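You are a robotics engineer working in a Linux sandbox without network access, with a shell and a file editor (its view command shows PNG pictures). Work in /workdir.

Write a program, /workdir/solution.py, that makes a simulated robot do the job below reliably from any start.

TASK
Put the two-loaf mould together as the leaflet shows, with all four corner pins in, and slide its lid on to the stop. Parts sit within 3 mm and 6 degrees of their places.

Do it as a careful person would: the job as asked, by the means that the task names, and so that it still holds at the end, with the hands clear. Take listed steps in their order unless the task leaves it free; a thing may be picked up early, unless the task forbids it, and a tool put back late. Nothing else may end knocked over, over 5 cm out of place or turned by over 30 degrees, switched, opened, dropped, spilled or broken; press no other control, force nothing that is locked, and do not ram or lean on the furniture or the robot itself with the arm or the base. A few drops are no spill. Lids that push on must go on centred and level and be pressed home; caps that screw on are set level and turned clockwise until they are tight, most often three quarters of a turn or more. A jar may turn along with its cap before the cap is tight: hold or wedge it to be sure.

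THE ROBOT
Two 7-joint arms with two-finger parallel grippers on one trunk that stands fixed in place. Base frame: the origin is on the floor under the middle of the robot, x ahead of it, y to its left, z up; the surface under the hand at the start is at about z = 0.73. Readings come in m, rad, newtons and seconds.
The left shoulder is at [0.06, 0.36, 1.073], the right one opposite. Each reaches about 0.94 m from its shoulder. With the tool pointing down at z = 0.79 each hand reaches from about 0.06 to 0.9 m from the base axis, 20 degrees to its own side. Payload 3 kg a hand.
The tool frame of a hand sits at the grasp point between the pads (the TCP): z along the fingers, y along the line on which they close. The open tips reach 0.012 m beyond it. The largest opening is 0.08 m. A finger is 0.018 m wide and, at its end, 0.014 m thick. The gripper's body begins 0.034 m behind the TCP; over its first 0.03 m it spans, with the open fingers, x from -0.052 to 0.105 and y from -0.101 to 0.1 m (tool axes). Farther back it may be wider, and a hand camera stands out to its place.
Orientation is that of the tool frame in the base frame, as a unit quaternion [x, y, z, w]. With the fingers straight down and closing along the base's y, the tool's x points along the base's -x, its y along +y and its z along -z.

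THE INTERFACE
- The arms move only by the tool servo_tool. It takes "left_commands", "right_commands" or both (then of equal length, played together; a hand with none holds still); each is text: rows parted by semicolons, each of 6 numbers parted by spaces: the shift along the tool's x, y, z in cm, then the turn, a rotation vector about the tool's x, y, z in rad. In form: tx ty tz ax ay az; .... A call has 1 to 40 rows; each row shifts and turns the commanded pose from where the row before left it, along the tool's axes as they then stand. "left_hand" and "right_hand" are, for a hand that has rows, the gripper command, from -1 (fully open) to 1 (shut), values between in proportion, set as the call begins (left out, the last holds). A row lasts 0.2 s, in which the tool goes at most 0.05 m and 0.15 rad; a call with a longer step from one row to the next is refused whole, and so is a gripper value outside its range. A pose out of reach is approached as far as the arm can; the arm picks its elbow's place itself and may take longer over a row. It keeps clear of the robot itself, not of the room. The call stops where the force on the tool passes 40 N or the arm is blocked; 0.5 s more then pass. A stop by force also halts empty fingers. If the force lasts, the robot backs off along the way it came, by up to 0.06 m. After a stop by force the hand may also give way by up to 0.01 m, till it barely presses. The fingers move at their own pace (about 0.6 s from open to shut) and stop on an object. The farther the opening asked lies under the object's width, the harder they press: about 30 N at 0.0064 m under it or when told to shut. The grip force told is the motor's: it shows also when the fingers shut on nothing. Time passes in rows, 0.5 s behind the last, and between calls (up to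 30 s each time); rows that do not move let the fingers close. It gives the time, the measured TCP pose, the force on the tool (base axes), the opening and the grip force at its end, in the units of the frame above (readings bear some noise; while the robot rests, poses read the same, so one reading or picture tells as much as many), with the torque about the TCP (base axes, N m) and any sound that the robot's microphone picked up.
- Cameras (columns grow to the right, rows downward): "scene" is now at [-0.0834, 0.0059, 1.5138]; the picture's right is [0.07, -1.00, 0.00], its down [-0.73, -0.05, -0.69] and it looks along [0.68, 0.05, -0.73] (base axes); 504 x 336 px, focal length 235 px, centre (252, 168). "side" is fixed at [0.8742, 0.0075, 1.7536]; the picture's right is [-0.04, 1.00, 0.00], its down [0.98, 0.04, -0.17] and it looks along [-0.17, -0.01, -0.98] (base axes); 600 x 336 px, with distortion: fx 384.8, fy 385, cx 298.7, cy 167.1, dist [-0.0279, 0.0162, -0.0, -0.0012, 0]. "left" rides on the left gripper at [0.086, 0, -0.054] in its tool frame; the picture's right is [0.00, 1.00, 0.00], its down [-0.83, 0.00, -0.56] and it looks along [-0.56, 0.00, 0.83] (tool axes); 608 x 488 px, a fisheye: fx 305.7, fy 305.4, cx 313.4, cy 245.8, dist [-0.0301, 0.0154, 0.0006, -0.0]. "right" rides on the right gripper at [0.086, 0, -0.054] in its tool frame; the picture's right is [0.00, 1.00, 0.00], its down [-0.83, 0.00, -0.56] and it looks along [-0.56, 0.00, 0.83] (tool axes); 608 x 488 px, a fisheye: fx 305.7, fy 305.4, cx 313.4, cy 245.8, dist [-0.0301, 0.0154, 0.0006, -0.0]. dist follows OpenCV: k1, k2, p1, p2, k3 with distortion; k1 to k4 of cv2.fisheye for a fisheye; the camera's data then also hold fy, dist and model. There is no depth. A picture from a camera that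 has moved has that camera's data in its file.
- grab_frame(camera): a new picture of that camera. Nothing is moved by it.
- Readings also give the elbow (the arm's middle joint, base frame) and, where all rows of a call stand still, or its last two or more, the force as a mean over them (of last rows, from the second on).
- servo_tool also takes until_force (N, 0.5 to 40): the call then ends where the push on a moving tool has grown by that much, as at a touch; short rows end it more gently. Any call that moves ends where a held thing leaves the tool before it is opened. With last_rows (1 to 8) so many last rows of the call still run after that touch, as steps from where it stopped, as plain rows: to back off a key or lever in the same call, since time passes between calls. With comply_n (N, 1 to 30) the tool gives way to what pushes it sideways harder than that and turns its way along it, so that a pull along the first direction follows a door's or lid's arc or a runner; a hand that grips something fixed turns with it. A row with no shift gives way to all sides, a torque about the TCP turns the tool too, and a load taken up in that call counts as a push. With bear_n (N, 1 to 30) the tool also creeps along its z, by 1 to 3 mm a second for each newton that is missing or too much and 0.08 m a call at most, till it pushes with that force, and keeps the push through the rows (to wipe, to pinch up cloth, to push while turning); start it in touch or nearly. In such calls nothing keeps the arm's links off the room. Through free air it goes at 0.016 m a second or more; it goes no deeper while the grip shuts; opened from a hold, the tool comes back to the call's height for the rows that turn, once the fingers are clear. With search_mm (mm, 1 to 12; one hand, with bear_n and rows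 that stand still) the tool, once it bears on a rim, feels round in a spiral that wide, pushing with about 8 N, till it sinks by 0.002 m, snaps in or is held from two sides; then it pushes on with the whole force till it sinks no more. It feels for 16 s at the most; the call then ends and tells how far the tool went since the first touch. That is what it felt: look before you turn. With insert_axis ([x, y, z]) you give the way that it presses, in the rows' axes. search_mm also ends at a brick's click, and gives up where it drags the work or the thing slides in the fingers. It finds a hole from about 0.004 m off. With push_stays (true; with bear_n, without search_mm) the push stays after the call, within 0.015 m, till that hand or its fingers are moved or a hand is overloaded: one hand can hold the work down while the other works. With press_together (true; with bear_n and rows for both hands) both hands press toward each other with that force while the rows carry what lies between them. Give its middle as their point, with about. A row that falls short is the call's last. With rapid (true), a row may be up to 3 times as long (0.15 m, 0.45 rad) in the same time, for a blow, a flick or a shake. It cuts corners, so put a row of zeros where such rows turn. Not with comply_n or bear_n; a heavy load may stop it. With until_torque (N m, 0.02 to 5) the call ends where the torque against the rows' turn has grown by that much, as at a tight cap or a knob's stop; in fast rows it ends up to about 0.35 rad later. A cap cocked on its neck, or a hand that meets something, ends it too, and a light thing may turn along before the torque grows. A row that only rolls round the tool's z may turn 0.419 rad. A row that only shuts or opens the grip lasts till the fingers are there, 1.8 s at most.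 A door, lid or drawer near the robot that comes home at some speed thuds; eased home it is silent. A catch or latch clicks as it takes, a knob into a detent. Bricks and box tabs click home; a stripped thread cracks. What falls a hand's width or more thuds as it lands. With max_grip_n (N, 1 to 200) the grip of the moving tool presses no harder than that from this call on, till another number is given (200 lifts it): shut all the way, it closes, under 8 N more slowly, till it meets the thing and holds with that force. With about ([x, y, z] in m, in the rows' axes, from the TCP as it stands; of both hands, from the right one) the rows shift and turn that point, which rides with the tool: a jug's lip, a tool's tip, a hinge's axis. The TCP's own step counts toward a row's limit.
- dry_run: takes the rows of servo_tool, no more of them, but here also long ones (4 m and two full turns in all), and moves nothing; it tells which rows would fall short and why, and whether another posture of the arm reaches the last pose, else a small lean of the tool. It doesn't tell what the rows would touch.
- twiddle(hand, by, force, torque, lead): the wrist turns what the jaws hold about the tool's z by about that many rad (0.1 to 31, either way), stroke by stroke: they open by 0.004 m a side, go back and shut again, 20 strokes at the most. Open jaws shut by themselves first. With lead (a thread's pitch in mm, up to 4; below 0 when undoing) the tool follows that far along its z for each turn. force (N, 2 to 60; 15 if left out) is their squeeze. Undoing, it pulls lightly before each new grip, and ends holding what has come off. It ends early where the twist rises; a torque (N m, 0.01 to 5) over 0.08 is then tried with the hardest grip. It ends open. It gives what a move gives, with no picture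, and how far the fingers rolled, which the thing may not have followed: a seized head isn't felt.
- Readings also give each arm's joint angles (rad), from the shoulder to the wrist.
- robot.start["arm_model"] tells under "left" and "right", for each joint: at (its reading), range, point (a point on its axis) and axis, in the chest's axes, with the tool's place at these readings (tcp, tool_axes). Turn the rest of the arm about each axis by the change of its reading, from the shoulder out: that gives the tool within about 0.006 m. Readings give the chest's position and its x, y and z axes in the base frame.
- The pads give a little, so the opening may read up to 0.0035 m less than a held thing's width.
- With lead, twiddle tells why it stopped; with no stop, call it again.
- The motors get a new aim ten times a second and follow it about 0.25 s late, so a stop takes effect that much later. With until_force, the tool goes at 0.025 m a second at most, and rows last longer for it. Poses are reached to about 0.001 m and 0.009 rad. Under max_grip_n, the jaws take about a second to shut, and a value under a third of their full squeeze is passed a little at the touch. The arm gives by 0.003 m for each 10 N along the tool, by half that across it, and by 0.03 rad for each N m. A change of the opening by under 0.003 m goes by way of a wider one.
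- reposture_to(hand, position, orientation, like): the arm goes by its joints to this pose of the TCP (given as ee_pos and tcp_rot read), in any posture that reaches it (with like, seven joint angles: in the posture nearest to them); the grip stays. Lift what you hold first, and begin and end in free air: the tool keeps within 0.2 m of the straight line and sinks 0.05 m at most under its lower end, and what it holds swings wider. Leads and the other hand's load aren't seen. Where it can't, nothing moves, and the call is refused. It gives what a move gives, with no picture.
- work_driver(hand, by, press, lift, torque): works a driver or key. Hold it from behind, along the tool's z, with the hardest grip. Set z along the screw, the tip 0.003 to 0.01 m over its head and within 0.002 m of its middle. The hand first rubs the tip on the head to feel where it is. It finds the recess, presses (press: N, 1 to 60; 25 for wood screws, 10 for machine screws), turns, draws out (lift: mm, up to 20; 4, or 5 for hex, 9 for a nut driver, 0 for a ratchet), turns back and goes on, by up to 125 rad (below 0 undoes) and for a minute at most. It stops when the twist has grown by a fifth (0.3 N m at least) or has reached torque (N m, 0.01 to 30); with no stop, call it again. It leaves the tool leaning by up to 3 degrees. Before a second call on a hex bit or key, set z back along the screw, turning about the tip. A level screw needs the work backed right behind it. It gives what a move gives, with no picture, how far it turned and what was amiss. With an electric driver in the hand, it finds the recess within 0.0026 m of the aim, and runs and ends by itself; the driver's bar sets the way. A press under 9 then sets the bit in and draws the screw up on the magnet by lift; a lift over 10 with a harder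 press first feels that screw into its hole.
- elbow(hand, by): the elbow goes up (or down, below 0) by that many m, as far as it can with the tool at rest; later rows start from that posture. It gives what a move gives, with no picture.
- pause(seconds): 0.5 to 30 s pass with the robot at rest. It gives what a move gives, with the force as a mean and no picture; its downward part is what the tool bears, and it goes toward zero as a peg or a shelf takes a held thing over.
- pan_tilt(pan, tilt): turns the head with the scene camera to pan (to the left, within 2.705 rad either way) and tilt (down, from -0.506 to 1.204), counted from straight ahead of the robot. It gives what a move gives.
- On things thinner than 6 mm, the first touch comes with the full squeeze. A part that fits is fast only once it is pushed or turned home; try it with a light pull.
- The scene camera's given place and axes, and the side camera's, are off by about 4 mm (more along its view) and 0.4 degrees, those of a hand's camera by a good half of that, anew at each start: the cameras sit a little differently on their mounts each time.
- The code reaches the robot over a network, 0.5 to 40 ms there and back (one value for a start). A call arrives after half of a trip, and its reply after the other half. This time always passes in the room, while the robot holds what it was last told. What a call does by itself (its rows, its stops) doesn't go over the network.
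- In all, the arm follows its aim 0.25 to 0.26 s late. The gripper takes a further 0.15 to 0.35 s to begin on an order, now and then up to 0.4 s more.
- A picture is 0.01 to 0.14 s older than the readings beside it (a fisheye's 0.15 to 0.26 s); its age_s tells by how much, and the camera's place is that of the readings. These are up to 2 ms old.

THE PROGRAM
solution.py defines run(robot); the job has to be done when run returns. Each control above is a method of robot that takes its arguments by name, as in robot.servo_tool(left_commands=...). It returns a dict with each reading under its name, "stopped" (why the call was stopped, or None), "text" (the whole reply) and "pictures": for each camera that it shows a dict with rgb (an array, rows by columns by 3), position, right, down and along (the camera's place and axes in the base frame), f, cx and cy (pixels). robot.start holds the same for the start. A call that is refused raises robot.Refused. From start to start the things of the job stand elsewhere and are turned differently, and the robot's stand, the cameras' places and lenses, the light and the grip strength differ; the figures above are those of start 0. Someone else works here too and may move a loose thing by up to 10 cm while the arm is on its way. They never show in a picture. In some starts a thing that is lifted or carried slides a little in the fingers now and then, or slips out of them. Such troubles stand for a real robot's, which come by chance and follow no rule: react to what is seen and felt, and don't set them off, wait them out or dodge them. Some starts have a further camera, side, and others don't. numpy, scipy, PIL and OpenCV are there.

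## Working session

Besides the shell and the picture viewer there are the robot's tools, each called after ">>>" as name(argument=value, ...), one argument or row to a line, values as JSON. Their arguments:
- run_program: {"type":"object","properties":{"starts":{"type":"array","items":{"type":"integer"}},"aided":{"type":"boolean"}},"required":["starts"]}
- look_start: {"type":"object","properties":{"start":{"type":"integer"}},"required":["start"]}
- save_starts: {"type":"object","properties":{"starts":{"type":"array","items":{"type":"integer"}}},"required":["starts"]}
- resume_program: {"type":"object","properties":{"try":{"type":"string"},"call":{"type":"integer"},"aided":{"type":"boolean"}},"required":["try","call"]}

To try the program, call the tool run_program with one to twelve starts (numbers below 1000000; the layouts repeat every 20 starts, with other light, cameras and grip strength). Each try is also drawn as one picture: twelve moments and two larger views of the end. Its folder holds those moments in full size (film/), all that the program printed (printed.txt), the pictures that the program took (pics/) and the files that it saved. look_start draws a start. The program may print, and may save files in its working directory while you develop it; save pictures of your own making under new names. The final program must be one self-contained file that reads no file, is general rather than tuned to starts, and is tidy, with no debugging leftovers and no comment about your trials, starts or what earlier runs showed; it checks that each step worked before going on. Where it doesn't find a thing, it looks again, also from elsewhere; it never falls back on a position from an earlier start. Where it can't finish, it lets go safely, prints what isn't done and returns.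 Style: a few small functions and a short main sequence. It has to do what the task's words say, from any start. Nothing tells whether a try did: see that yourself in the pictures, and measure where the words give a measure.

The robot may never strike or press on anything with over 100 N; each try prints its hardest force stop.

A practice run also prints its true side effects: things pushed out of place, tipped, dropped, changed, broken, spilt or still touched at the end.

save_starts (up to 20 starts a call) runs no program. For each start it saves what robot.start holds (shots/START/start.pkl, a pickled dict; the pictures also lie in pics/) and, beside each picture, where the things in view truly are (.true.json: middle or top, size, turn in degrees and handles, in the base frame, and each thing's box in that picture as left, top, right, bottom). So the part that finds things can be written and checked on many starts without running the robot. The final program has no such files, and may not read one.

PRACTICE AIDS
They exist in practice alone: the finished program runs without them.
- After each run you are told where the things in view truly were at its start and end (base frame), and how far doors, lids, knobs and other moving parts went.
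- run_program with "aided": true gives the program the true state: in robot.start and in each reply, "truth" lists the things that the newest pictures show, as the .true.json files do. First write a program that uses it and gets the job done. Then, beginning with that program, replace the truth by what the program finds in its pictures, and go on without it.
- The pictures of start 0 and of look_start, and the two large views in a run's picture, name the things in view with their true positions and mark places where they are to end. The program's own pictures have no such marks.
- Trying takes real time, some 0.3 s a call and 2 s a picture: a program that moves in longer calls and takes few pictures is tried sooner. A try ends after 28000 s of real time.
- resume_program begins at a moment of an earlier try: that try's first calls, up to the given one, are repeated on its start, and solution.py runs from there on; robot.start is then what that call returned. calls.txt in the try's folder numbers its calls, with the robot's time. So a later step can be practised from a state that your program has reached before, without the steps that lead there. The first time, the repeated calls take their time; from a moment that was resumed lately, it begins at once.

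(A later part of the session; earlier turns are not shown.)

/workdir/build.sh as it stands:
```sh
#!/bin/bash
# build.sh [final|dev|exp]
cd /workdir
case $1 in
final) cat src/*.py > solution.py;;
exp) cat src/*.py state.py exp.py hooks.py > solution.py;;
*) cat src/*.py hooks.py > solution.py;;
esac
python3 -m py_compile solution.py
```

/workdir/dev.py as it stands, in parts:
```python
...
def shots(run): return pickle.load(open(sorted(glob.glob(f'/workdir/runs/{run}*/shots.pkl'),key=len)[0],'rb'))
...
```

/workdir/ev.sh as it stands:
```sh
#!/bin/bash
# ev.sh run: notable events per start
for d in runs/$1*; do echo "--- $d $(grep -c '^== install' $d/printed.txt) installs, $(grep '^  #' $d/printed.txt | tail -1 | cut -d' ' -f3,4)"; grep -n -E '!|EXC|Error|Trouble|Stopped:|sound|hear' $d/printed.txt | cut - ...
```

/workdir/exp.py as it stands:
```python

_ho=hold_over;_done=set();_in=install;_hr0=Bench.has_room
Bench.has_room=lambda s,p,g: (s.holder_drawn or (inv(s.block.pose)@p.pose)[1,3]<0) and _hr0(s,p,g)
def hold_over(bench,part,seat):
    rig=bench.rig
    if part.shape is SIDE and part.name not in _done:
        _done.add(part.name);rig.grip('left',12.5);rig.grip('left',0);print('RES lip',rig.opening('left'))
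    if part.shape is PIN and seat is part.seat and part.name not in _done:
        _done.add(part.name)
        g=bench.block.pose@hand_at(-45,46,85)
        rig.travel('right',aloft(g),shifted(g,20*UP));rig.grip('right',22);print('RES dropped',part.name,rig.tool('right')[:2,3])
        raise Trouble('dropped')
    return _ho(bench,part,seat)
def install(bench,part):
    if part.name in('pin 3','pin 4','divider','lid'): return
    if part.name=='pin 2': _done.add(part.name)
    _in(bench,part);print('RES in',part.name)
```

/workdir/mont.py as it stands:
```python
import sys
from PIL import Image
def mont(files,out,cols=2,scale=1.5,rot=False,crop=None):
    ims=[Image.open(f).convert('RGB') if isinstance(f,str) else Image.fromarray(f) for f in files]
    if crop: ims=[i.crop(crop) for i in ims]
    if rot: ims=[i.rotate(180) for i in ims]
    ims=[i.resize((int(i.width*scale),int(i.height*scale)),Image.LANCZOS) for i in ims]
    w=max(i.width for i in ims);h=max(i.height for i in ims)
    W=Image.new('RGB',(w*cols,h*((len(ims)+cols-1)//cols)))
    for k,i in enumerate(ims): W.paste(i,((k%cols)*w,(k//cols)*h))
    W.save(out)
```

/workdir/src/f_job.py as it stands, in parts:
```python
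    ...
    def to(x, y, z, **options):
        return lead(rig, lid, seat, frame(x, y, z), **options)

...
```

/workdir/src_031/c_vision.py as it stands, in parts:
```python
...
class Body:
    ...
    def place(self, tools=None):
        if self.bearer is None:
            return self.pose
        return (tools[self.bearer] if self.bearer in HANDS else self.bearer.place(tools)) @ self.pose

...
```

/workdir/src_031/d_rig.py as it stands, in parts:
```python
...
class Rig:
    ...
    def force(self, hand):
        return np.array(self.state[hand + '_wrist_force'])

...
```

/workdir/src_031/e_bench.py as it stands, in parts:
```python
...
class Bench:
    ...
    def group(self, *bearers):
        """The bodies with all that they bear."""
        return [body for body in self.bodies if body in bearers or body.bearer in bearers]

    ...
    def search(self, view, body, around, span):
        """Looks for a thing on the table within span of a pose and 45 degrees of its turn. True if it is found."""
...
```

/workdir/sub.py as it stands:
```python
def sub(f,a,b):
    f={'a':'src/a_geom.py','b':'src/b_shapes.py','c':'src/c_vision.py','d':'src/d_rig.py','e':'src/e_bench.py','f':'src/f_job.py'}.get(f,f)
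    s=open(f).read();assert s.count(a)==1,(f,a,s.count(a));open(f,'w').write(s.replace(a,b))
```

View /workdir/o.png

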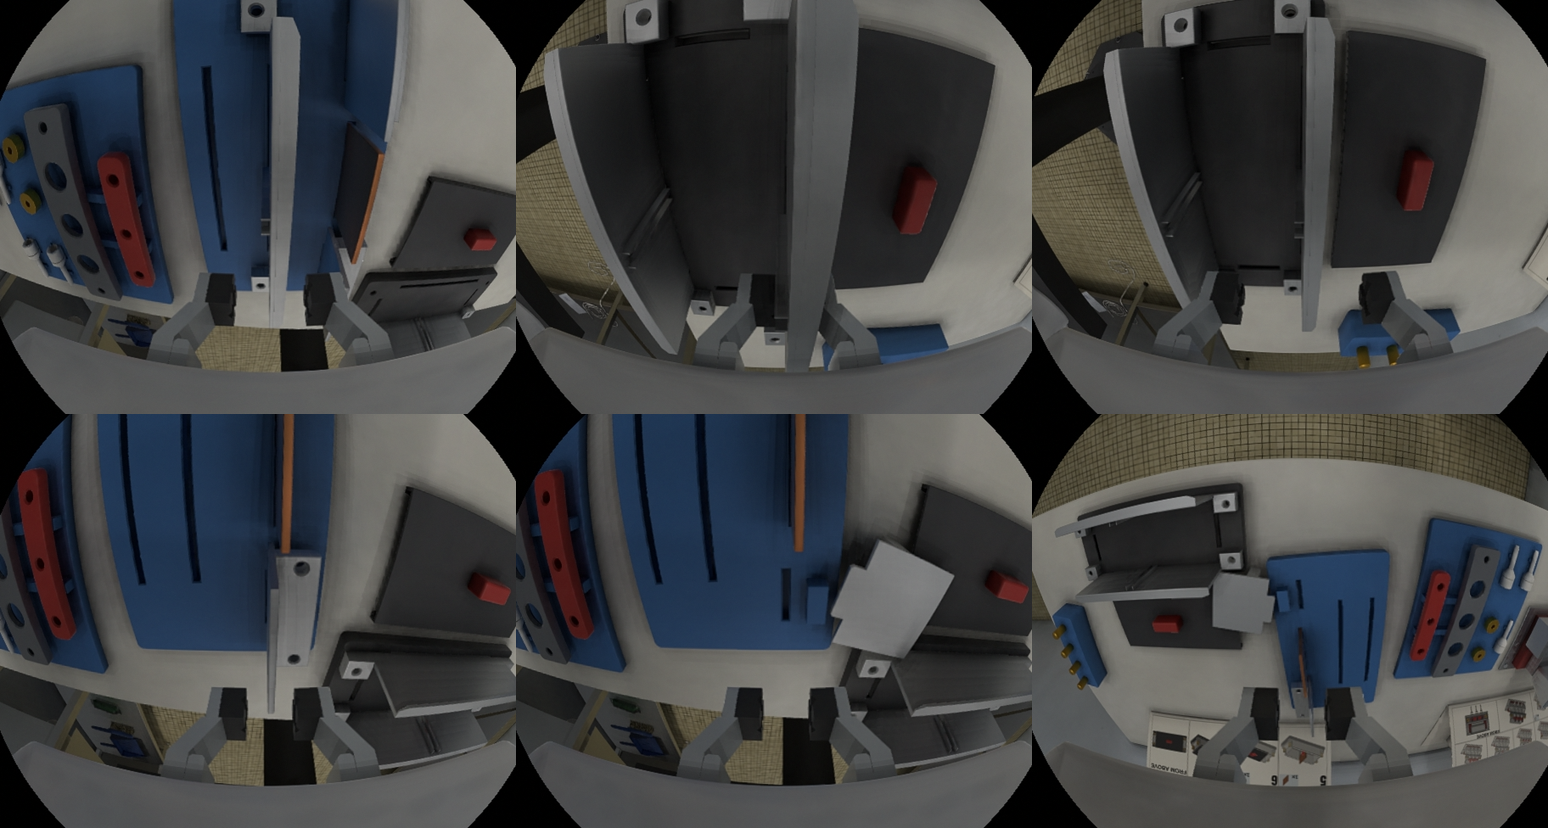

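```bash
cd /workdir && cat > lidq.py <<'E'
from dev import *
import re
for d in sorted(glob.glob('runs/030_start*')+glob.glob('runs/025_start*')+glob.glob('runs/020_start*')):
    S=shots(d[5:]);s=S[-1];t=s['truth'];t=t['things'] if isinstance(t,dict) else t
    g={x['name']:x for x in t}
    if 'black sliding lid' not in g or 'black mould base' not in g: print(d,'-');continue
    off=(np.array(g['black sliding lid']['centre'])-g['black mould base']['centre'])*1000
    L=open(d+'/printed.txt').read().split('\n');k=[i for i,l in enumerate(L) if l.startswith('   lead')][-1]
    print(d[5:],off.round(1),L[k].strip(),re.search(r'F\[.*?\]',L[k-1]).group(),L[k-1][-6:],[l.split('lid')[1][:24] for l in L[k:] if 'refine lid' in l][:1])
E
python3 lidq.py; tail -22 runs/030_start96/printed.txt | cut -c1-170
```

```text
020_start36 [-2.  1. 87.] lead [-4.24 -1.3   1.38] F[0.1 -6.9 -4.5] 0 g42  [' 0.67 [ 0.22 -0.58  0.32']
020_start43 [-1.  1. 87.] lead [-0.32 -0.3   0.17] F[0.9 -1.0 -1.4]  touch [' 0.80 [-0.   -0.31 -0.11']
020_start44 [ 1.  1. 87.] lead [-0.7   1.77  0.46] F[-0.7 -0.5 -2.1]  touch [' 0.92 [ 0.05  0.38 -0.19']
020_start45 [ 2. -1. 87.] lead [-0.85  1.99  0.17] F[-0.9 -0.2 -3.4]  touch [' 0.92 [ 0.31  0.15 -0.27']
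020_start46 [ 0. -1. 87.] lead [-0.02  1.63  0.31] F[0.3 0.3 -3.4]  touch [' 0.89 [ 0.53  0.6   0.04']
020_start47 [ 0.  1. 87.] lead [-2.89  0.19  1.69] F[0.0 -6.4 -3.5] 8 g32  [' 0.95 [ 0.1   0.27 -0.03']
020_start48 [-2.  0. 87.] lead [-0.03 -0.58 -0.08] F[-0.2 0.0 -0.6]  touch [' 0.81 [ 0.06 -0.6  -0.01']
020_start49 [ 0.  1. 87.] lead [-1.22  1.01  1.92] F[-1.0 -7.3 -1.2] 0 g44  [' 0.91 [ 0.21  0.57  0.05']
020_start50 [-1. -2. 87.] lead [-0.22 -0.88  0.1 ] F[0.3 -0.8 -2.9]  touch [' 0.74 [ 0.65 -0.36 -0.01']
020_start51 [ 1.  1. 87.] lead [-2.11  1.31  0.87] F[0.1 -6.2 -2.3] 1 g34  [' 0.80 [-0.12  0.69 -0.07']
020_start52 [125.  -1.   9.] lead [ 0.47 -0.39 -0.68] F[-0.5 -1.1 2.2] 3 g33  []
020_start53 [ 1. -1. 87.] lead [-0.54  1.02  0.18] F[-0.7 0.1 -2.2]  touch [' 0.92 [ 0.47  0.33 -0.3 ']
025_start54 [-1.  1. 87.] lead [-2.6  -0.49  0.89] F[-0.8 -8.6 -1.7] 7 g37  [' 0.91 [ 0.12 -0.41 -0.03']
025_start55 [ 0.  0. 87.] lead [1.   1.28 0.23] F[-0.4 0.5 -2.2]  touch [' 0.92 [-0.09  0.45 -0.28']
025_start56 [ 1.  1. 87.] lead [-0.54  1.71  0.37] F[-0.1 0.4 -3.3]  touch [' 0.81 [-0.02  0.35 -0.08']
025_start57 [ 2.  1. 87.] lead [-0.43  2.41 -0.46] F[-1.1 0.0 -0.4]  touch [' 0.88 [ 0.06  0.21 -0.15']
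025_start58 [-1.  1. 87.] lead [-2.17 -2.03  0.09] F[0.0 0.3 -0.6]  touch [' 0.72 [-0.03 -0.5   0.07']
025_start59 [ 1. -1. 87.] lead [ 0.06  0.6  -0.05] F[0.7 0.2 -0.7]  touch [' 0.91 [ 0.53  0.6  -0.26']
025_start60 [ 2.  1. 87.] lead [-2.28  3.73  1.85] F[-0.9 -8.0 -2.6] 8 g32  [' 0.89 [ 0.05  0.39  0.15']
025_start61 [ 1.  0. 87.] lead [-0.91  0.07  0.4 ] F[-0.2 0.5 -2.5]  touch [' 0.92 [ 0.42  0.43  0.03']
025_start62 [-2.  0. 87.] lead [-0.75 -0.35  0.08] F[1.0 -0.1 -2.8]  touch [' 0.82 [-0.19 -0.3  -0.05']
025_start63 [-1.  0. 87.] lead [-1.78 -1.28  0.32] F[-0.8 -0.5 -2.3]  touch [' 0.83 [ 0.16 -0.47 -0.05']
025_start64 [ 0.  1. 87.] lead [-1.85 -1.06  0.58] F[0.6 -6.8 -1.1] 7 g37  [' 0.78 [-0.39 -0.48  0.07']
025_start65 [ 1. -1. 87.] lead [-0.05  0.16  0.71] F[0.4 0.8 -2.6]  touch [' 0.79 [ 0.73  0.34 -0.16']
030_start104 [-1.  1. 87.] lead [-2.49 -0.18  0.92] F[1.1 -5.2 -2.2] 8 g38  [' 0.95 [-0.59  0.1  -0.69']
030_start108 [ 1.  0. 87.] lead [-1.28  1.44 -0.04] F[0.9 -0.1 -2.1]  touch [' 0.84 [ 0.28  0.74 -0.06']
030_start128 [ 0.  1. 87.] lead [-1.43  0.44 -0.34] F[-0.4 -1.9 0.0]  touch [' 0.88 [-0.24  0.39 -0.04']
030_start148 [ 0. -1. 87.] lead [-1.16 -0.27  1.15] F[-1.0 0.2 -3.5]  touch [' 0.77 [ 0.55  0.07 -0.12']
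030_start90 [ 0.  0. 87.] lead [0.15 0.23 0.35] F[-1.8 -0.7 2.4]  touch [' 0.83 [ 0.17 -0.09 -0.22']
030_start91 [ 1. -1. 87.] lead [ 0.17  0.9  -0.08] F[-1.2 1.1 0.7]  touch [' 0.92 [ 0.26  0.36  0.05']
030_start92 [ 0.  1. 87.] lead [-1.66 -0.35 -0.03] F[1.0 0.3 -2.9]  touch [' 0.80 [ 0.1   0.26  0.05']
030_start93 [-1.  0. 87.] lead [-1.73 -0.35  0.54] F[-0.8 0.5 -2.1]  touch [' 0.89 [-0.12 -0.22  0.1 ']
030_start94 [ 2.  0. 87.] lead [-1.3   1.08 -0.16] F[-1.2 1.5 1.5]  touch [' 0.86 [ 0.26  0.32 -0.23']
030_start95 [ 2.  1. 87.] lead [-5.99  1.6   2.97] F[-0.2 -5.4 -8.6] 9 g22  [' 0.88 [ 0.21  0.27 -0.01']
030_start96 [ 1.  1. 87.] lead [-2.59 -0.    0.69] F[-0.6 -7.1 -1.6] 8 g43  [' 0.92 [ 0.03  0.25 -0.16']
030_start97 [ 1.  0. 87.] lead [-0.38  1.48  0.31] F[0.4 -0.4 -2.0]  touch [' 0.69 [ 0.33  0.09 -0.08']
   lead [-2.59 -0.    0.69]
  #282 t498/882 r [632.0 -50.6 834.9 179.7 0.3 0.2] e[1.5 -3.4 0.8|0.0 0.1 0.2] F[-0.6 0.4 -0.5] T[0.01 0.00 0.00] w61.9 g0 
  #283 t500/883 r [630.8 -46.5 894.9 179.5 0.3 -0.3] e[0.3 0.7 0.8|-0.1 0.1 -0.3] F[0.1 -1.0 -0.2] T[0.00 0.04 0.00] w61.9 g0 
  shot 35 right #285
      TRUE black sliding lid [632. -51. 825.] yaw -90.0 tilt 0
      TRUE long mould side [670. -51. 776.] yaw 90.0 tilt 0
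      TRUE short mould end [632.  62. 775.] yaw 179.0 tilt 1
      TRUE long mould side [592. -51. 776.] yaw -90.0 tilt 0
      TRUE short mould end [ 631. -165.  775.] yaw 0.0 tilt 1
      TRUE copper divider [631. -52. 780.] yaw 0.0 tilt 0
      TRUE brass corner pin [666.  66. 770.] yaw -1.0 tilt 1
      TRUE brass corner pin [598.  66. 770.] yaw 0.0 tilt 1
      TRUE brass corner pin [ 597. -168.  770.] yaw 0.0 tilt 1
    refine base 0.88 [-2.63  0.11  0.    0.    0.   -0.07] -> [631.45 -50.67 -90.44]
    refine lid 0.92 [ 0.03  0.25 -0.16 -0.1   0.18 -0.01] -> 
   sight lid ok
== withdraw
  #286 t507/889 r [469.5 -421.0 991.5 -0.2 0.1 -0.0] e[-0.5 -1.0 1.5|-0.2 0.1 -0.0] F[-0.9 0.1 -0.7] T[0.05 0.01 -0.01] w61.9 g0 



                                                                                                                                                                          
```

```bash
cd /workdir && python3 - <<'E'
from sub import sub
sub('f',"""    start, _, height = seat.ways[1][:3, 3]
""","""    def stop_felt(x, y, z):
        to(x, y, z, step=1.5)
        return rig.force(lid.bearer) @ seat.place()[:3, 0] > 3

    start, _, height = seat.ways[1][:3, 3]
""")
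sub('f',"""        if to(185, y, z, step=2, until_force=5)[0] < 192:
            if any(to(-6, y, z + 0.7, step=5, until_force=9)[0] < 2 for _ in range(3)):
                return
""","""        if (to(185, y, z, step=2, until_force=5)[0] < 192
                and any(to(-6, y, z + 0.7, step=5, until_force=9)[0] < 2 for _ in range(3))
                and any(stop_felt(x, y, z + 0.7) for x in (-6, -9, -12))):
            return
""")
E
./build.sh dev; sed -n '/^def slide_on/,/^def find_upright/p' src/f_job.py
```

```text
def slide_on(rig, lid, seat):
    """Feels for the ends of the lips with the lid's hooks, sinks the lid onto the walls and slides it to its stop."""
    def to(x, y, z, **options):
        return lead(rig, lid, seat, frame(x, y, z), **options)

    def stop_felt(x, y, z):
        to(x, y, z, step=1.5)
        return rig.force(lid.bearer) @ seat.place()[:3, 0] > 3

    start, _, height = seat.ways[1][:3, 3]
    for y in (0, 1.5, -1.5, 0, 3, -3):
        rig.home_in(lid.bearer, tool_for(lid, seat, frame(start - 6, y, height)))
        x = to(198, y, height, step=1.2, until_force=3)[0] + 1.5
        to(x, y, height)
        z = to(x, y, -3, step=1, until_force=2.5)[2] + 0.3
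        to(x, y, z)
        if (to(185, y, z, step=2, until_force=5)[0] < 192
                and any(to(-6, y, z + 0.7, step=5, until_force=9)[0] < 2 for _ in range(3))
                and any(stop_felt(x, y, z + 0.7) for x in (-6, -9, -12))):
            return
        to(start - 6, y, z, step=5)
    raise Trouble('the lid did not slide on')


def find_upright(bench, hand, part):
```

>>> run_program(
  starts=[120,121,122,123,124,125,126,127],
  aided=true,
)

```text
start 120: the program ran to its end; ended at 515 s after 297 calls; force stops 0; side effects: none; picture: runs/032_start120/film.png
truly, at the start (base frame, m): black mould base middle [0.834, -0.065, 0.738], turned -82.0 degrees; black sliding lid middle [0.628, -0.111, 0.747], turned -88.0 degrees; long mould side middle [0.738, 0.199, 0.776], turned -6.0 degrees; short mould end middle [0.637, 0.14, 0.775], turned -6.0 degrees; long mould side middle [0.743, 0.243, 0.776], turned -6.0 degrees; short mould end middle [0.824, 0.119, 0.775], turned -6.0 degrees; copper divider middle [0.731, 0.138, 0.769], turned -6.0 degrees; brass corner pin middle [0.703, -0.278, 0.771], turned -89.0 degrees; brass corner pin middle [0.748, -0.277, 0.771], turned -89.0 degrees; brass corner pin middle [0.793, -0.276, 0.771], turned -89.0 degrees; brass corner pin middle [0.838, -0.275, 0.771], turned -89.0 degrees; pin holder middle [0.771, -0.276, 0.752], turned 1.0 degrees; slotted holder middle [0.736, 0.183, 0.745], turned -6.0 degrees; red press bar middle [0.75, 0.338, 0.76], turned 0.0 degrees; white nozzle middle [0.657, 0.48, 0.75], turned -90.0 degrees; grey clamp plate middle [0.75, 0.406, 0.76], turned 0.0 degrees
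truly, at the end (base frame, m): black mould base middle [0.632, -0.064, 0.738], turned -90.0 degrees; black sliding lid middle [0.63, -0.063, 0.825], turned -90.0 degrees; long mould side middle [0.671, -0.063, 0.776], turned 90.0 degrees; short mould end middle [0.631, 0.05, 0.775], turned -180.0 degrees; long mould side middle [0.593, -0.064, 0.776], turned -90.0 degrees; short mould end middle [0.632, -0.177, 0.775], turned 0.0 degrees; copper divider middle [0.632, -0.064, 0.78], turned 0.0 degrees; brass corner pin middle [0.665, 0.053, 0.77], turned 1.0 degrees; brass corner pin middle [0.598, 0.053, 0.77], turned 0.0 degrees; brass corner pin middle [0.666, -0.181, 0.77], turned 0.0 degrees; brass corner pin middle [0.598, -0.181, 0.77], turned 0.0 degrees; white nozzle middle [0.657, 0.48, 0.75], turned -90.0 degrees; white nozzle middle [0.657, 0.535, 0.75], turned -90.0 degrees; grey clamp plate middle [0.75, 0.406, 0.76], turned 0.0 degrees; red press bar middle [0.75, 0.338, 0.76], turned 0.0 degrees; ribbed drying board middle [0.75, 0.44, 0.742], turned -90.0 degrees

start 121: the program ran to its end; ended at 492 s after 287 calls; force stops 0; side effects: none; picture: runs/032_start121/film.png
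truly, at the start (base frame, m): black mould base middle [0.842, -0.077, 0.738], turned -89.0 degrees; black sliding lid middle [0.662, -0.105, 0.747], turned -100.0 degrees; long mould side middle [0.75, 0.218, 0.776], turned -8.0 degrees; short mould end middle [0.647, 0.162, 0.775], turned -8.0 degrees; long mould side middle [0.756, 0.262, 0.776], turned -8.0 degrees; short mould end middle [0.833, 0.136, 0.775], turned -8.0 degrees; copper divider middle [0.741, 0.157, 0.769], turned -8.0 degrees; brass corner pin middle [0.679, -0.285, 0.771], turned -107.0 degrees; brass corner pin middle [0.722, -0.298, 0.771], turned -107.0 degrees; brass corner pin middle [0.765, -0.311, 0.771], turned -107.0 degrees; brass corner pin middle [0.808, -0.324, 0.771], turned -107.0 degrees; pin holder middle [0.744, -0.304, 0.752], turned -17.0 degrees; red press bar middle [0.75, 0.338, 0.76], turned 0.0 degrees; slotted holder middle [0.747, 0.201, 0.745], turned -8.0 degrees; grey clamp plate middle [0.75, 0.406, 0.76], turned 0.0 degrees; white nozzle middle [0.657, 0.48, 0.75], turned -90.0 degrees
truly, at the end (base frame, m): black mould base middle [0.632, -0.05, 0.738], turned -90.0 degrees; black sliding lid middle [0.632, -0.049, 0.825], turned -90.0 degrees; long mould side middle [0.67, -0.05, 0.776], turned 90.0 degrees; short mould end middle [0.632, 0.064, 0.775], turned -180.0 degrees; long mould side middle [0.593, -0.05, 0.776], turned -90.0 degrees; short mould end middle [0.632, -0.163, 0.775], turned 0.0 degrees; copper divider middle [0.632, -0.05, 0.78], turned 0.0 degrees; brass corner pin middle [0.665, 0.068, 0.77], turned 0.0 degrees; brass corner pin middle [0.598, 0.067, 0.77], turned 1.0 degrees; brass corner pin middle [0.666, -0.167, 0.77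], turned -1.0 degrees; brass corner pin middle [0.598, -0.167, 0.77], turned 0.0 degrees; white nozzle middle [0.657, 0.48, 0.75], turned -90.0 degrees; white nozzle middle [0.657, 0.535, 0.75], turned -90.0 degrees; grey clamp plate middle [0.75, 0.406, 0.76], turned 0.0 degrees; red press bar middle [0.75, 0.338, 0.76], turned 0.0 degrees; ribbed drying board middle [0.75, 0.44, 0.742], turned -90.0 degrees

start 122: the program ran to its end; ended at 493 s after 280 calls; force stops 0; side effects: none; picture: runs/032_start122/film.png
truly, at the start (base frame, m): black mould base middle [0.816, -0.109, 0.738], turned -95.0 degrees; black sliding lid middle [0.659, -0.098, 0.747], turned -82.0 degrees; long mould side middle [0.737, 0.211, 0.776], turned -13.0 degrees; short mould end middle [0.629, 0.163, 0.775], turned -13.0 degrees; long mould side middle [0.747, 0.254, 0.776], turned -13.0 degrees; short mould end middle [0.813, 0.121, 0.775], turned -13.0 degrees; copper divider middle [0.723, 0.15, 0.769], turned -13.0 degrees; brass corner pin middle [0.717, -0.327, 0.771], turned -82.0 degrees; brass corner pin middle [0.762, -0.321, 0.771], turned -82.0 degrees; brass corner pin middle [0.806, -0.315, 0.771], turned -82.0 degrees; brass corner pin middle [0.851, -0.309, 0.771], turned -82.0 degrees; slotted holder middle [0.733, 0.194, 0.745], turned -13.0 degrees; red press bar middle [0.75, 0.338, 0.76], turned 0.0 degrees; grey clamp plate middle [0.75, 0.406, 0.76], turned 0.0 degrees; white nozzle middle [0.657, 0.48, 0.75], turned -90.0 degrees; ribbed drying board middle [0.75, 0.44, 0.742], turned -90.0 degrees
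truly, at the end (base frame, m): black mould base middle [0.632, -0.072, 0.738], turned -90.0 degrees; black sliding lid middle [0.632, -0.071, 0.825], turned -90.0 degrees; long mould side middle [0.671, -0.072, 0.776], turned 90.0 degrees; short mould end middle [0.633, 0.041, 0.775], turned 180.0 degrees; long mould side middle [0.593, -0.072, 0.776], turned -90.0 degrees; short mould end middle [0.631, -0.186, 0.775], turned 0.0 degrees; copper divider middle [0.632, -0.072, 0.78], turned 0.0 degrees; brass corner pin middle [0.667, 0.045, 0.77], turned 1.0 degrees; brass corner pin middle [0.599, 0.045, 0.77], turned 0.0 degrees; brass corner pin middle [0.665, -0.19, 0.77], turned 0.0 degrees; brass corner pin middle [0.597, -0.189, 0.77], turned -1.0 degrees; white nozzle middle [0.657, 0.48, 0.75], turned -90.0 degrees; white nozzle middle [0.657, 0.535, 0.75], turned -90.0 degrees; grey clamp plate middle [0.75, 0.406, 0.76], turned 0.0 degrees; red press bar middle [0.75, 0.338, 0.76], turned 0.0 degrees; ribbed drying board middle [0.75, 0.44, 0.742], turned -90.0 degrees

start 123: the program ran to its end; ended at 530 s after 300 calls; force stops 0; side effects: none; picture: runs/032_start123/film.png
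truly, at the start (base frame, m): black mould base middle [0.804, -0.099, 0.738], turned -92.0 degrees; black sliding lid middle [0.655, -0.069, 0.747], turned -94.0 degrees; long mould side middle [0.817, 0.228, 0.776], turned 5.0 degrees; short mould end middle [0.729, 0.15, 0.775], turned 5.0 degrees; long mould side middle [0.813, 0.272, 0.776], turned 5.0 degrees; short mould end middle [0.916, 0.167, 0.775], turned 5.0 degrees; copper divider middle [0.822, 0.167, 0.769], turned 5.0 degrees; brass corner pin middle [0.659, -0.301, 0.771], turned -86.0 degrees; brass corner pin middle [0.704, -0.298, 0.771], turned -86.0 degrees; brass corner pin middle [0.749, -0.295, 0.771], turned -86.0 degrees; brass corner pin middle [0.794, -0.291, 0.771], turned -86.0 degrees; pin holder middle [0.726, -0.296, 0.752], turned 4.0 degrees; red press bar middle [0.75, 0.338, 0.76], turned 0.0 degrees; slotted holder middle [0.818, 0.211, 0.745], turned 5.0 degrees; grey clamp plate middle [0.75, 0.406, 0.76], turned 0.0 degrees; ribbed drying board middle [0.75, 0.44, 0.742], turned -90.0 degrees
truly, at the end (base frame, m): black mould base middle [0.633, -0.04, 0.738], turned -90.0 degrees; black sliding lid middle [0.635, -0.039, 0.825], turned -90.0 degrees; long mould side middle [0.672, -0.039, 0.776], turned 90.0 degrees; short mould end middle [0.634, 0.074, 0.775], turned -180.0 degrees; long mould side middle [0.595, -0.039, 0.776], turned -90.0 degrees; short mould end middle [0.633, -0.153, 0.775], turned 0.0 degrees; copper divider middle [0.633, -0.04, 0.78], turned 0.0 degrees; brass corner pin middle [0.668, 0.078, 0.77], turned 0.0 degrees; brass corner pin middle [0.6, 0.078, 0.77], turned 0.0 degrees; brass corner pin middle [0.667, -0.157, 0.77], turned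 0.0 degrees; brass corner pin middle [0.599, -0.157, 0.77], turned 0.0 degrees; white nozzle middle [0.657, 0.48, 0.75], turned -90.0 degrees; white nozzle middle [0.657, 0.535, 0.75], turned -90.0 degrees; grey clamp plate middle [0.75, 0.406, 0.76], turned 0.0 degrees; red press bar middle [0.75, 0.338, 0.76], turned 0.0 degrees; pin holder middle [0.726, -0.296, 0.752], turned 4.0 degrees

start 124: the program ran to its end; ended at 491 s after 284 calls; force stops 0; side effects: none; picture: runs/032_start124/film.png
truly, at the start (base frame, m): black mould base middle [0.811, -0.11, 0.738], turned -88.0 degrees; black sliding lid middle [0.638, -0.082, 0.747], turned -97.0 degrees; long mould side middle [0.766, 0.205, 0.776], turned -6.0 degrees; short mould end middle [0.665, 0.144, 0.775], turned -6.0 degrees; long mould side middle [0.77, 0.248, 0.776], turned -6.0 degrees; short mould end middle [0.852, 0.126, 0.775], turned -6.0 degrees; copper divider middle [0.76, 0.143, 0.769], turned -6.0 degrees; brass corner pin middle [0.763, -0.296, 0.771], turned -87.0 degrees; brass corner pin middle [0.808, -0.294, 0.771], turned -87.0 degrees; brass corner pin middle [0.853, -0.291, 0.771], turned -87.0 degrees; brass corner pin middle [0.898, -0.289, 0.771], turned -87.0 degrees; red press bar middle [0.75, 0.338, 0.76], turned 0.0 degrees; grey clamp plate middle [0.75, 0.406, 0.76], turned 0.0 degrees; slotted holder middle [0.764, 0.188, 0.745], turned -6.0 degrees; pin holder middle [0.83, -0.293, 0.752], turned 3.0 degrees; white nozzle middle [0.657, 0.48, 0.75], turned -90.0 degrees
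truly, at the end (base frame, m): black mould base middle [0.631, -0.067, 0.738], turned -90.0 degrees; black sliding lid middle [0.63, -0.066, 0.825], turned -90.0 degrees; long mould side middle [0.67, -0.066, 0.776], turned 90.0 degrees; short mould end middle [0.631, 0.047, 0.775], turned -180.0 degrees; long mould side middle [0.592, -0.066, 0.776], turned -90.0 degrees; short mould end middle [0.631, -0.18, 0.775], turned 0.0 degrees; copper divider middle [0.631, -0.067, 0.78], turned 0.0 degrees; brass corner pin middle [0.665, 0.051, 0.77], turned 1.0 degrees; brass corner pin middle [0.597, 0.051, 0.77], turned 1.0 degrees; brass corner pin middle [0.666, -0.183, 0.77], turned 0.0 degrees; brass corner pin middle [0.597, -0.184, 0.77], turned 0.0 degrees; white nozzle middle [0.657, 0.48, 0.75], turned -90.0 degrees; white nozzle middle [0.657, 0.535, 0.75], turned -90.0 degrees; grey clamp plate middle [0.75, 0.406, 0.76], turned 0.0 degrees; red press bar middle [0.75, 0.338, 0.76], turned 0.0 degrees; ribbed drying board middle [0.75, 0.44, 0.742], turned -90.0 degrees

start 125: the program ran to its end; ended at 547 s after 314 calls; force stops 0; side effects: none; picture: runs/032_start125/film.png
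truly, at the start (base frame, m): black mould base middle [0.843, -0.077, 0.738], turned -96.0 degrees; black sliding lid middle [0.669, -0.1, 0.747], turned -75.0 degrees; long mould side middle [0.741, 0.209, 0.776], turned -12.0 degrees; short mould end middle [0.635, 0.161, 0.775], turned -12.0 degrees; long mould side middle [0.751, 0.252, 0.776], turned -12.0 degrees; short mould end middle [0.818, 0.121, 0.775], turned -12.0 degrees; copper divider middle [0.728, 0.149, 0.769], turned -12.0 degrees; brass corner pin middle [0.611, -0.304, 0.771], turned -89.0 degrees; brass corner pin middle [0.656, -0.303, 0.771], turned -89.0 degrees; brass corner pin middle [0.701, -0.302, 0.771], turned -89.0 degrees; brass corner pin middle [0.746, -0.301, 0.771], turned -89.0 degrees; pin holder middle [0.679, -0.303, 0.752], turned 1.0 degrees; red press bar middle [0.75, 0.338, 0.76], turned 0.0 degrees; slotted holder middle [0.738, 0.193, 0.745], turned -12.0 degrees; white nozzle middle [0.657, 0.48, 0.75], turned -90.0 degrees; grey clamp plate middle [0.75, 0.406, 0.76], turned 0.0 degrees
truly, at the end (base frame, m): black mould base middle [0.633, -0.063, 0.738], turned -90.0 degrees; black sliding lid middle [0.633, -0.062, 0.825], turned -90.0 degrees; long mould side middle [0.672, -0.063, 0.776], turned 90.0 degrees; short mould end middle [0.633, 0.05, 0.775], turned 180.0 degrees; long mould side middle [0.594, -0.063, 0.776], turned -90.0 degrees; short mould end middle [0.632, -0.177, 0.775], turned 0.0 degrees; copper divider middle [0.633, -0.063, 0.78], turned 0.0 degrees; brass corner pin middle [0.668, 0.054, 0.77], turned -1.0 degrees; brass corner pin middle [0.6, 0.055, 0.77], turned -1.0 degrees; brass corner pin middle [0.666, -0.181, 0.77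], turned -1.0 degrees; brass corner pin middle [0.598, -0.18, 0.77], turned 0.0 degrees; white nozzle middle [0.657, 0.48, 0.75], turned -90.0 degrees; pin holder middle [0.679, -0.303, 0.752], turned 2.0 degrees; grey clamp plate middle [0.75, 0.406, 0.76], turned 0.0 degrees; red press bar middle [0.75, 0.338, 0.76], turned 0.0 degrees; ribbed drying board middle [0.75, 0.44, 0.742], turned -90.0 degrees

start 126: the program ran to its end; ended at 501 s after 291 calls; force stops 0; side effects: none; picture: runs/032_start126/film.png
truly, at the start (base frame, m): black mould base middle [0.8, -0.091, 0.738], turned -91.0 degrees; black sliding lid middle [0.642, -0.104, 0.747], turned -92.0 degrees; long mould side middle [0.812, 0.232, 0.776], turned 4.0 degrees; short mould end middle [0.723, 0.155, 0.775], turned 4.0 degrees; long mould side middle [0.809, 0.276, 0.776], turned 4.0 degrees; short mould end middle [0.911, 0.169, 0.775], turned 4.0 degrees; copper divider middle [0.816, 0.171, 0.769], turned 4.0 degrees; brass corner pin middle [0.63, -0.309, 0.771], turned -84.0 degrees; brass corner pin middle [0.675, -0.304, 0.771], turned -84.0 degrees; brass corner pin middle [0.72, -0.299, 0.771], turned -84.0 degrees; brass corner pin middle [0.764, -0.295, 0.771], turned -84.0 degrees; pin holder middle [0.697, -0.302, 0.752], turned 6.0 degrees; red press bar middle [0.75, 0.338, 0.76], turned 0.0 degrees; grey clamp plate middle [0.75, 0.406, 0.76], turned 0.0 degrees; slotted holder middle [0.813, 0.215, 0.745], turned 4.0 degrees; white nozzle middle [0.657, 0.48, 0.75], turned -90.0 degrees
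truly, at the end (base frame, m): black mould base middle [0.633, -0.031, 0.738], turned -90.0 degrees; black sliding lid middle [0.633, -0.03, 0.825], turned -90.0 degrees; long mould side middle [0.671, -0.03, 0.776], turned 90.0 degrees; short mould end middle [0.632, 0.083, 0.775], turned -180.0 degrees; long mould side middle [0.594, -0.03, 0.776], turned -90.0 degrees; short mould end middle [0.633, -0.144, 0.775], turned 0.0 degrees; copper divider middle [0.632, -0.031, 0.78], turned 0.0 degrees; brass corner pin middle [0.666, 0.086, 0.77], turned 1.0 degrees; brass corner pin middle [0.599, 0.087, 0.77], turned 0.0 degrees; brass corner pin middle [0.667, -0.148, 0.77], turned 1.0 degrees; brass corner pin middle [0.599, -0.148, 0.77], turned 0.0 degrees; white nozzle middle [0.657, 0.535, 0.75], turned -90.0 degrees; pin holder middle [0.697, -0.302, 0.752], turned 6.0 degrees; grey clamp plate middle [0.75, 0.406, 0.76], turned 0.0 degrees; red press bar middle [0.75, 0.338, 0.76], turned 0.0 degrees; ribbed drying board middle [0.75, 0.44, 0.742], turned -90.0 degrees

start 127: the program ran to its end; ended at 497 s after 293 calls; force stops 0; side effects: none; picture: runs/032_start127/film.png
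truly, at the start (base frame, m): black mould base middle [0.855, -0.076, 0.738], turned -105.0 degrees; black sliding lid middle [0.669, -0.114, 0.747], turned -104.0 degrees; long mould side middle [0.739, 0.22, 0.776], turned -3.0 degrees; short mould end middle [0.642, 0.154, 0.775], turned -3.0 degrees; long mould side middle [0.741, 0.264, 0.776], turned -3.0 degrees; short mould end middle [0.83, 0.146, 0.775], turned -3.0 degrees; copper divider middle [0.736, 0.158, 0.769], turned -3.0 degrees; brass corner pin middle [0.61, -0.294, 0.771], turned -87.0 degrees; brass corner pin middle [0.655, -0.291, 0.771], turned -87.0 degrees; brass corner pin middle [0.7, -0.289, 0.771], turned -87.0 degrees; brass corner pin middle [0.745, -0.286, 0.771], turned -87.0 degrees; pin holder middle [0.677, -0.29, 0.752], turned 3.0 degrees; slotted holder middle [0.738, 0.203, 0.745], turned -3.0 degrees; red press bar middle [0.75, 0.338, 0.76], turned 0.0 degrees; grey clamp plate middle [0.75, 0.406, 0.76], turned 0.0 degrees; white nozzle middle [0.657, 0.48, 0.75], turned -90.0 degrees
truly, at the end (base frame, m): black mould base middle [0.631, -0.032, 0.738], turned -90.0 degrees; black sliding lid middle [0.631, -0.031, 0.825], turned -90.0 degrees; long mould side middle [0.67, -0.031, 0.776], turned 90.0 degrees; short mould end middle [0.631, 0.082, 0.775], turned -180.0 degrees; long mould side middle [0.592, -0.031, 0.776], turned -90.0 degrees; short mould end middle [0.631, -0.145, 0.775], turned 0.0 degrees; copper divider middle [0.631, -0.031, 0.78], turned 0.0 degrees; brass corner pin middle [0.664, 0.086, 0.77], turned 0.0 degrees; brass corner pin middle [0.597, 0.086, 0.77], turned 0.0 degrees; brass corner pin middle [0.666, -0.148, 0.77], turned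 0.0 degrees; brass corner pin middle [0.597, -0.149, 0.77], turned 0.0 degrees; white nozzle middle [0.657, 0.48, 0.75], turned -90.0 degrees; pin holder middle [0.676, -0.291, 0.752], turned 4.0 degrees; white nozzle middle [0.657, 0.535, 0.75], turned -90.0 degrees; grey clamp plate middle [0.75, 0.406, 0.76], turned 0.0 degrees; red press bar middle [0.75, 0.338, 0.76], turned 0.0 degrees
```

```bash
cd /workdir; cp -r src src_032; sed -i "s#glob.glob('runs/030_start\*')+glob.glob('runs/025_start\*')+glob.glob('runs/020_start\*')#glob.glob(f'runs/{sys.argv[1]}_start*')#" lidq.py; python3 lidq.py 032; ./ev.sh 032 | cut -c1-200; for d in runs/032_start*; do grep '^   lead' $d/printed.txt | tail -3 | tr '\n' ' '; echo; done
```

```text
032_start120 [-2.  1. 87.] lead [-3.1  -1.98  0.09] F[-0.5 -4.3 -2.4] 0 g28  [' 0.88 [-0.27 -0.55 -0.15']
032_start121 [ 0.  1. 87.] lead [-3.61  0.87 -0.12] F[-0.6 -7.3 -0.8] 7 g44  [' 0.94 [-0.34 -0.15 -0.05']
032_start122 [ 0.  1. 87.] lead [-0.88 -0.11 -0.08] F[-1.4 -6.7 0.7] 9 g24  [' 0.90 [-0.09 -0.05 -0.32']
032_start123 [ 2.  1. 87.] lead [-2.    2.08 -0.03] F[-1.0 -7.7 1.8] 8 g44  [' 0.94 [-0.16  0.04 -0.08']
032_start124 [-1.  1. 87.] lead [-3.04 -0.17  0.68] F[0.1 -3.9 -4.3] 0 g28  [' 0.79 [-0.42 -1.09 -0.18']
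032_start125 [ 0.  1. 87.] lead [-1.61  0.85  0.46] F[-0.2 -8.3 1.5] 8 g32  [' 0.78 [ 0.1   0.33 -0.07']
032_start126 [ 0.  1. 87.] lead [-2.45  1.43  0.03] F[-1.6 -6.5 0.0] 8 g29  [' 0.88 [-0.26  0.19 -0.11']
032_start127 [ 0.  1. 87.] lead [-2.52  0.78 -0.17] F[1.7 -7.1 0.1] 0 g24  [' 0.92 [-0.26 -0.02 -0.53']
--- runs/032_start120 10 installs, #297 t515/881
--- runs/032_start121 10 installs, #287 t492/780
--- runs/032_start122 10 installs, #280 t493/805
--- runs/032_start123 10 installs, #300 t530/889
--- runs/032_start124 10 installs, #284 t491/792
408:  !TROUBLE the divider did not come along
421:   sight divider !PROUD
--- runs/032_start125 10 installs, #314 t547/954
--- runs/032_start126 10 installs, #291 t502/848
221:  !SLID right end [ 0.56  0.25 -2.81 -0.02 -0.01  0.07]
--- runs/032_start127 10 installs, #293 t497/817
102:  !SLID near side [ 0.09  0.1  -4.16 -0.03 -0.03 -0.06]
   lead [186.03  -1.81  -0.21]    lead [-2.1  -1.79  0.19]    lead [-3.1  -1.98  0.09] 
   lead [185.45  -0.19   0.59]    lead [-1.11  0.76  0.18]    lead [-3.61  0.87 -0.12] 
   lead [185.7   -0.98   0.42]    lead [-0.56 -0.65  0.03]    lead [-0.88 -0.11 -0.08] 
   lead [69.58  1.5   0.07]    lead [-1.06  1.48  0.07]    lead [-2.    2.08 -0.03] 
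   lead [186.01   0.31   0.88]    lead [-1.14  1.12 -0.02]    lead [-3.04 -0.17  0.68] 
   lead [184.82  -0.63  -0.25]    lead [-0.26 -0.83  0.15]    lead [-1.61  0.85  0.46] 
   lead [58.45  1.42 -0.07]    lead [-1.09  1.72 -0.17]    lead [-2.45  1.43  0.03] 
   lead [184.3   -0.02  -0.17]    lead [ 0.26 -0.43 -0.16]    lead [-2.52  0.78 -0.17] 
```

```bash
cd /workdir && ./build.sh final && awk 'length>120{print FILENAME": "FNR}' solution.py; wc -l solution.py; grep -n -i "truth\|open(\|print(\|hook[s]\b.*dev\|start [0-9]\|run [0-9]" solution.py; ls -d runs/*_start1[234][0-9] | sed 's/.*start//' | sort -nu | tr '\n' ' '; md5sum solution.py
```

```text
1076 solution.py
1075:        print(f'Stopped: {trouble}. Not in place:', ', '.join(p.name for p in bench.parts if not p.in_place()))
120 121 122 123 124 125 126 127 128 148 d0b1ab0481e0aff9d191d32785ba1d12  solution.py
```

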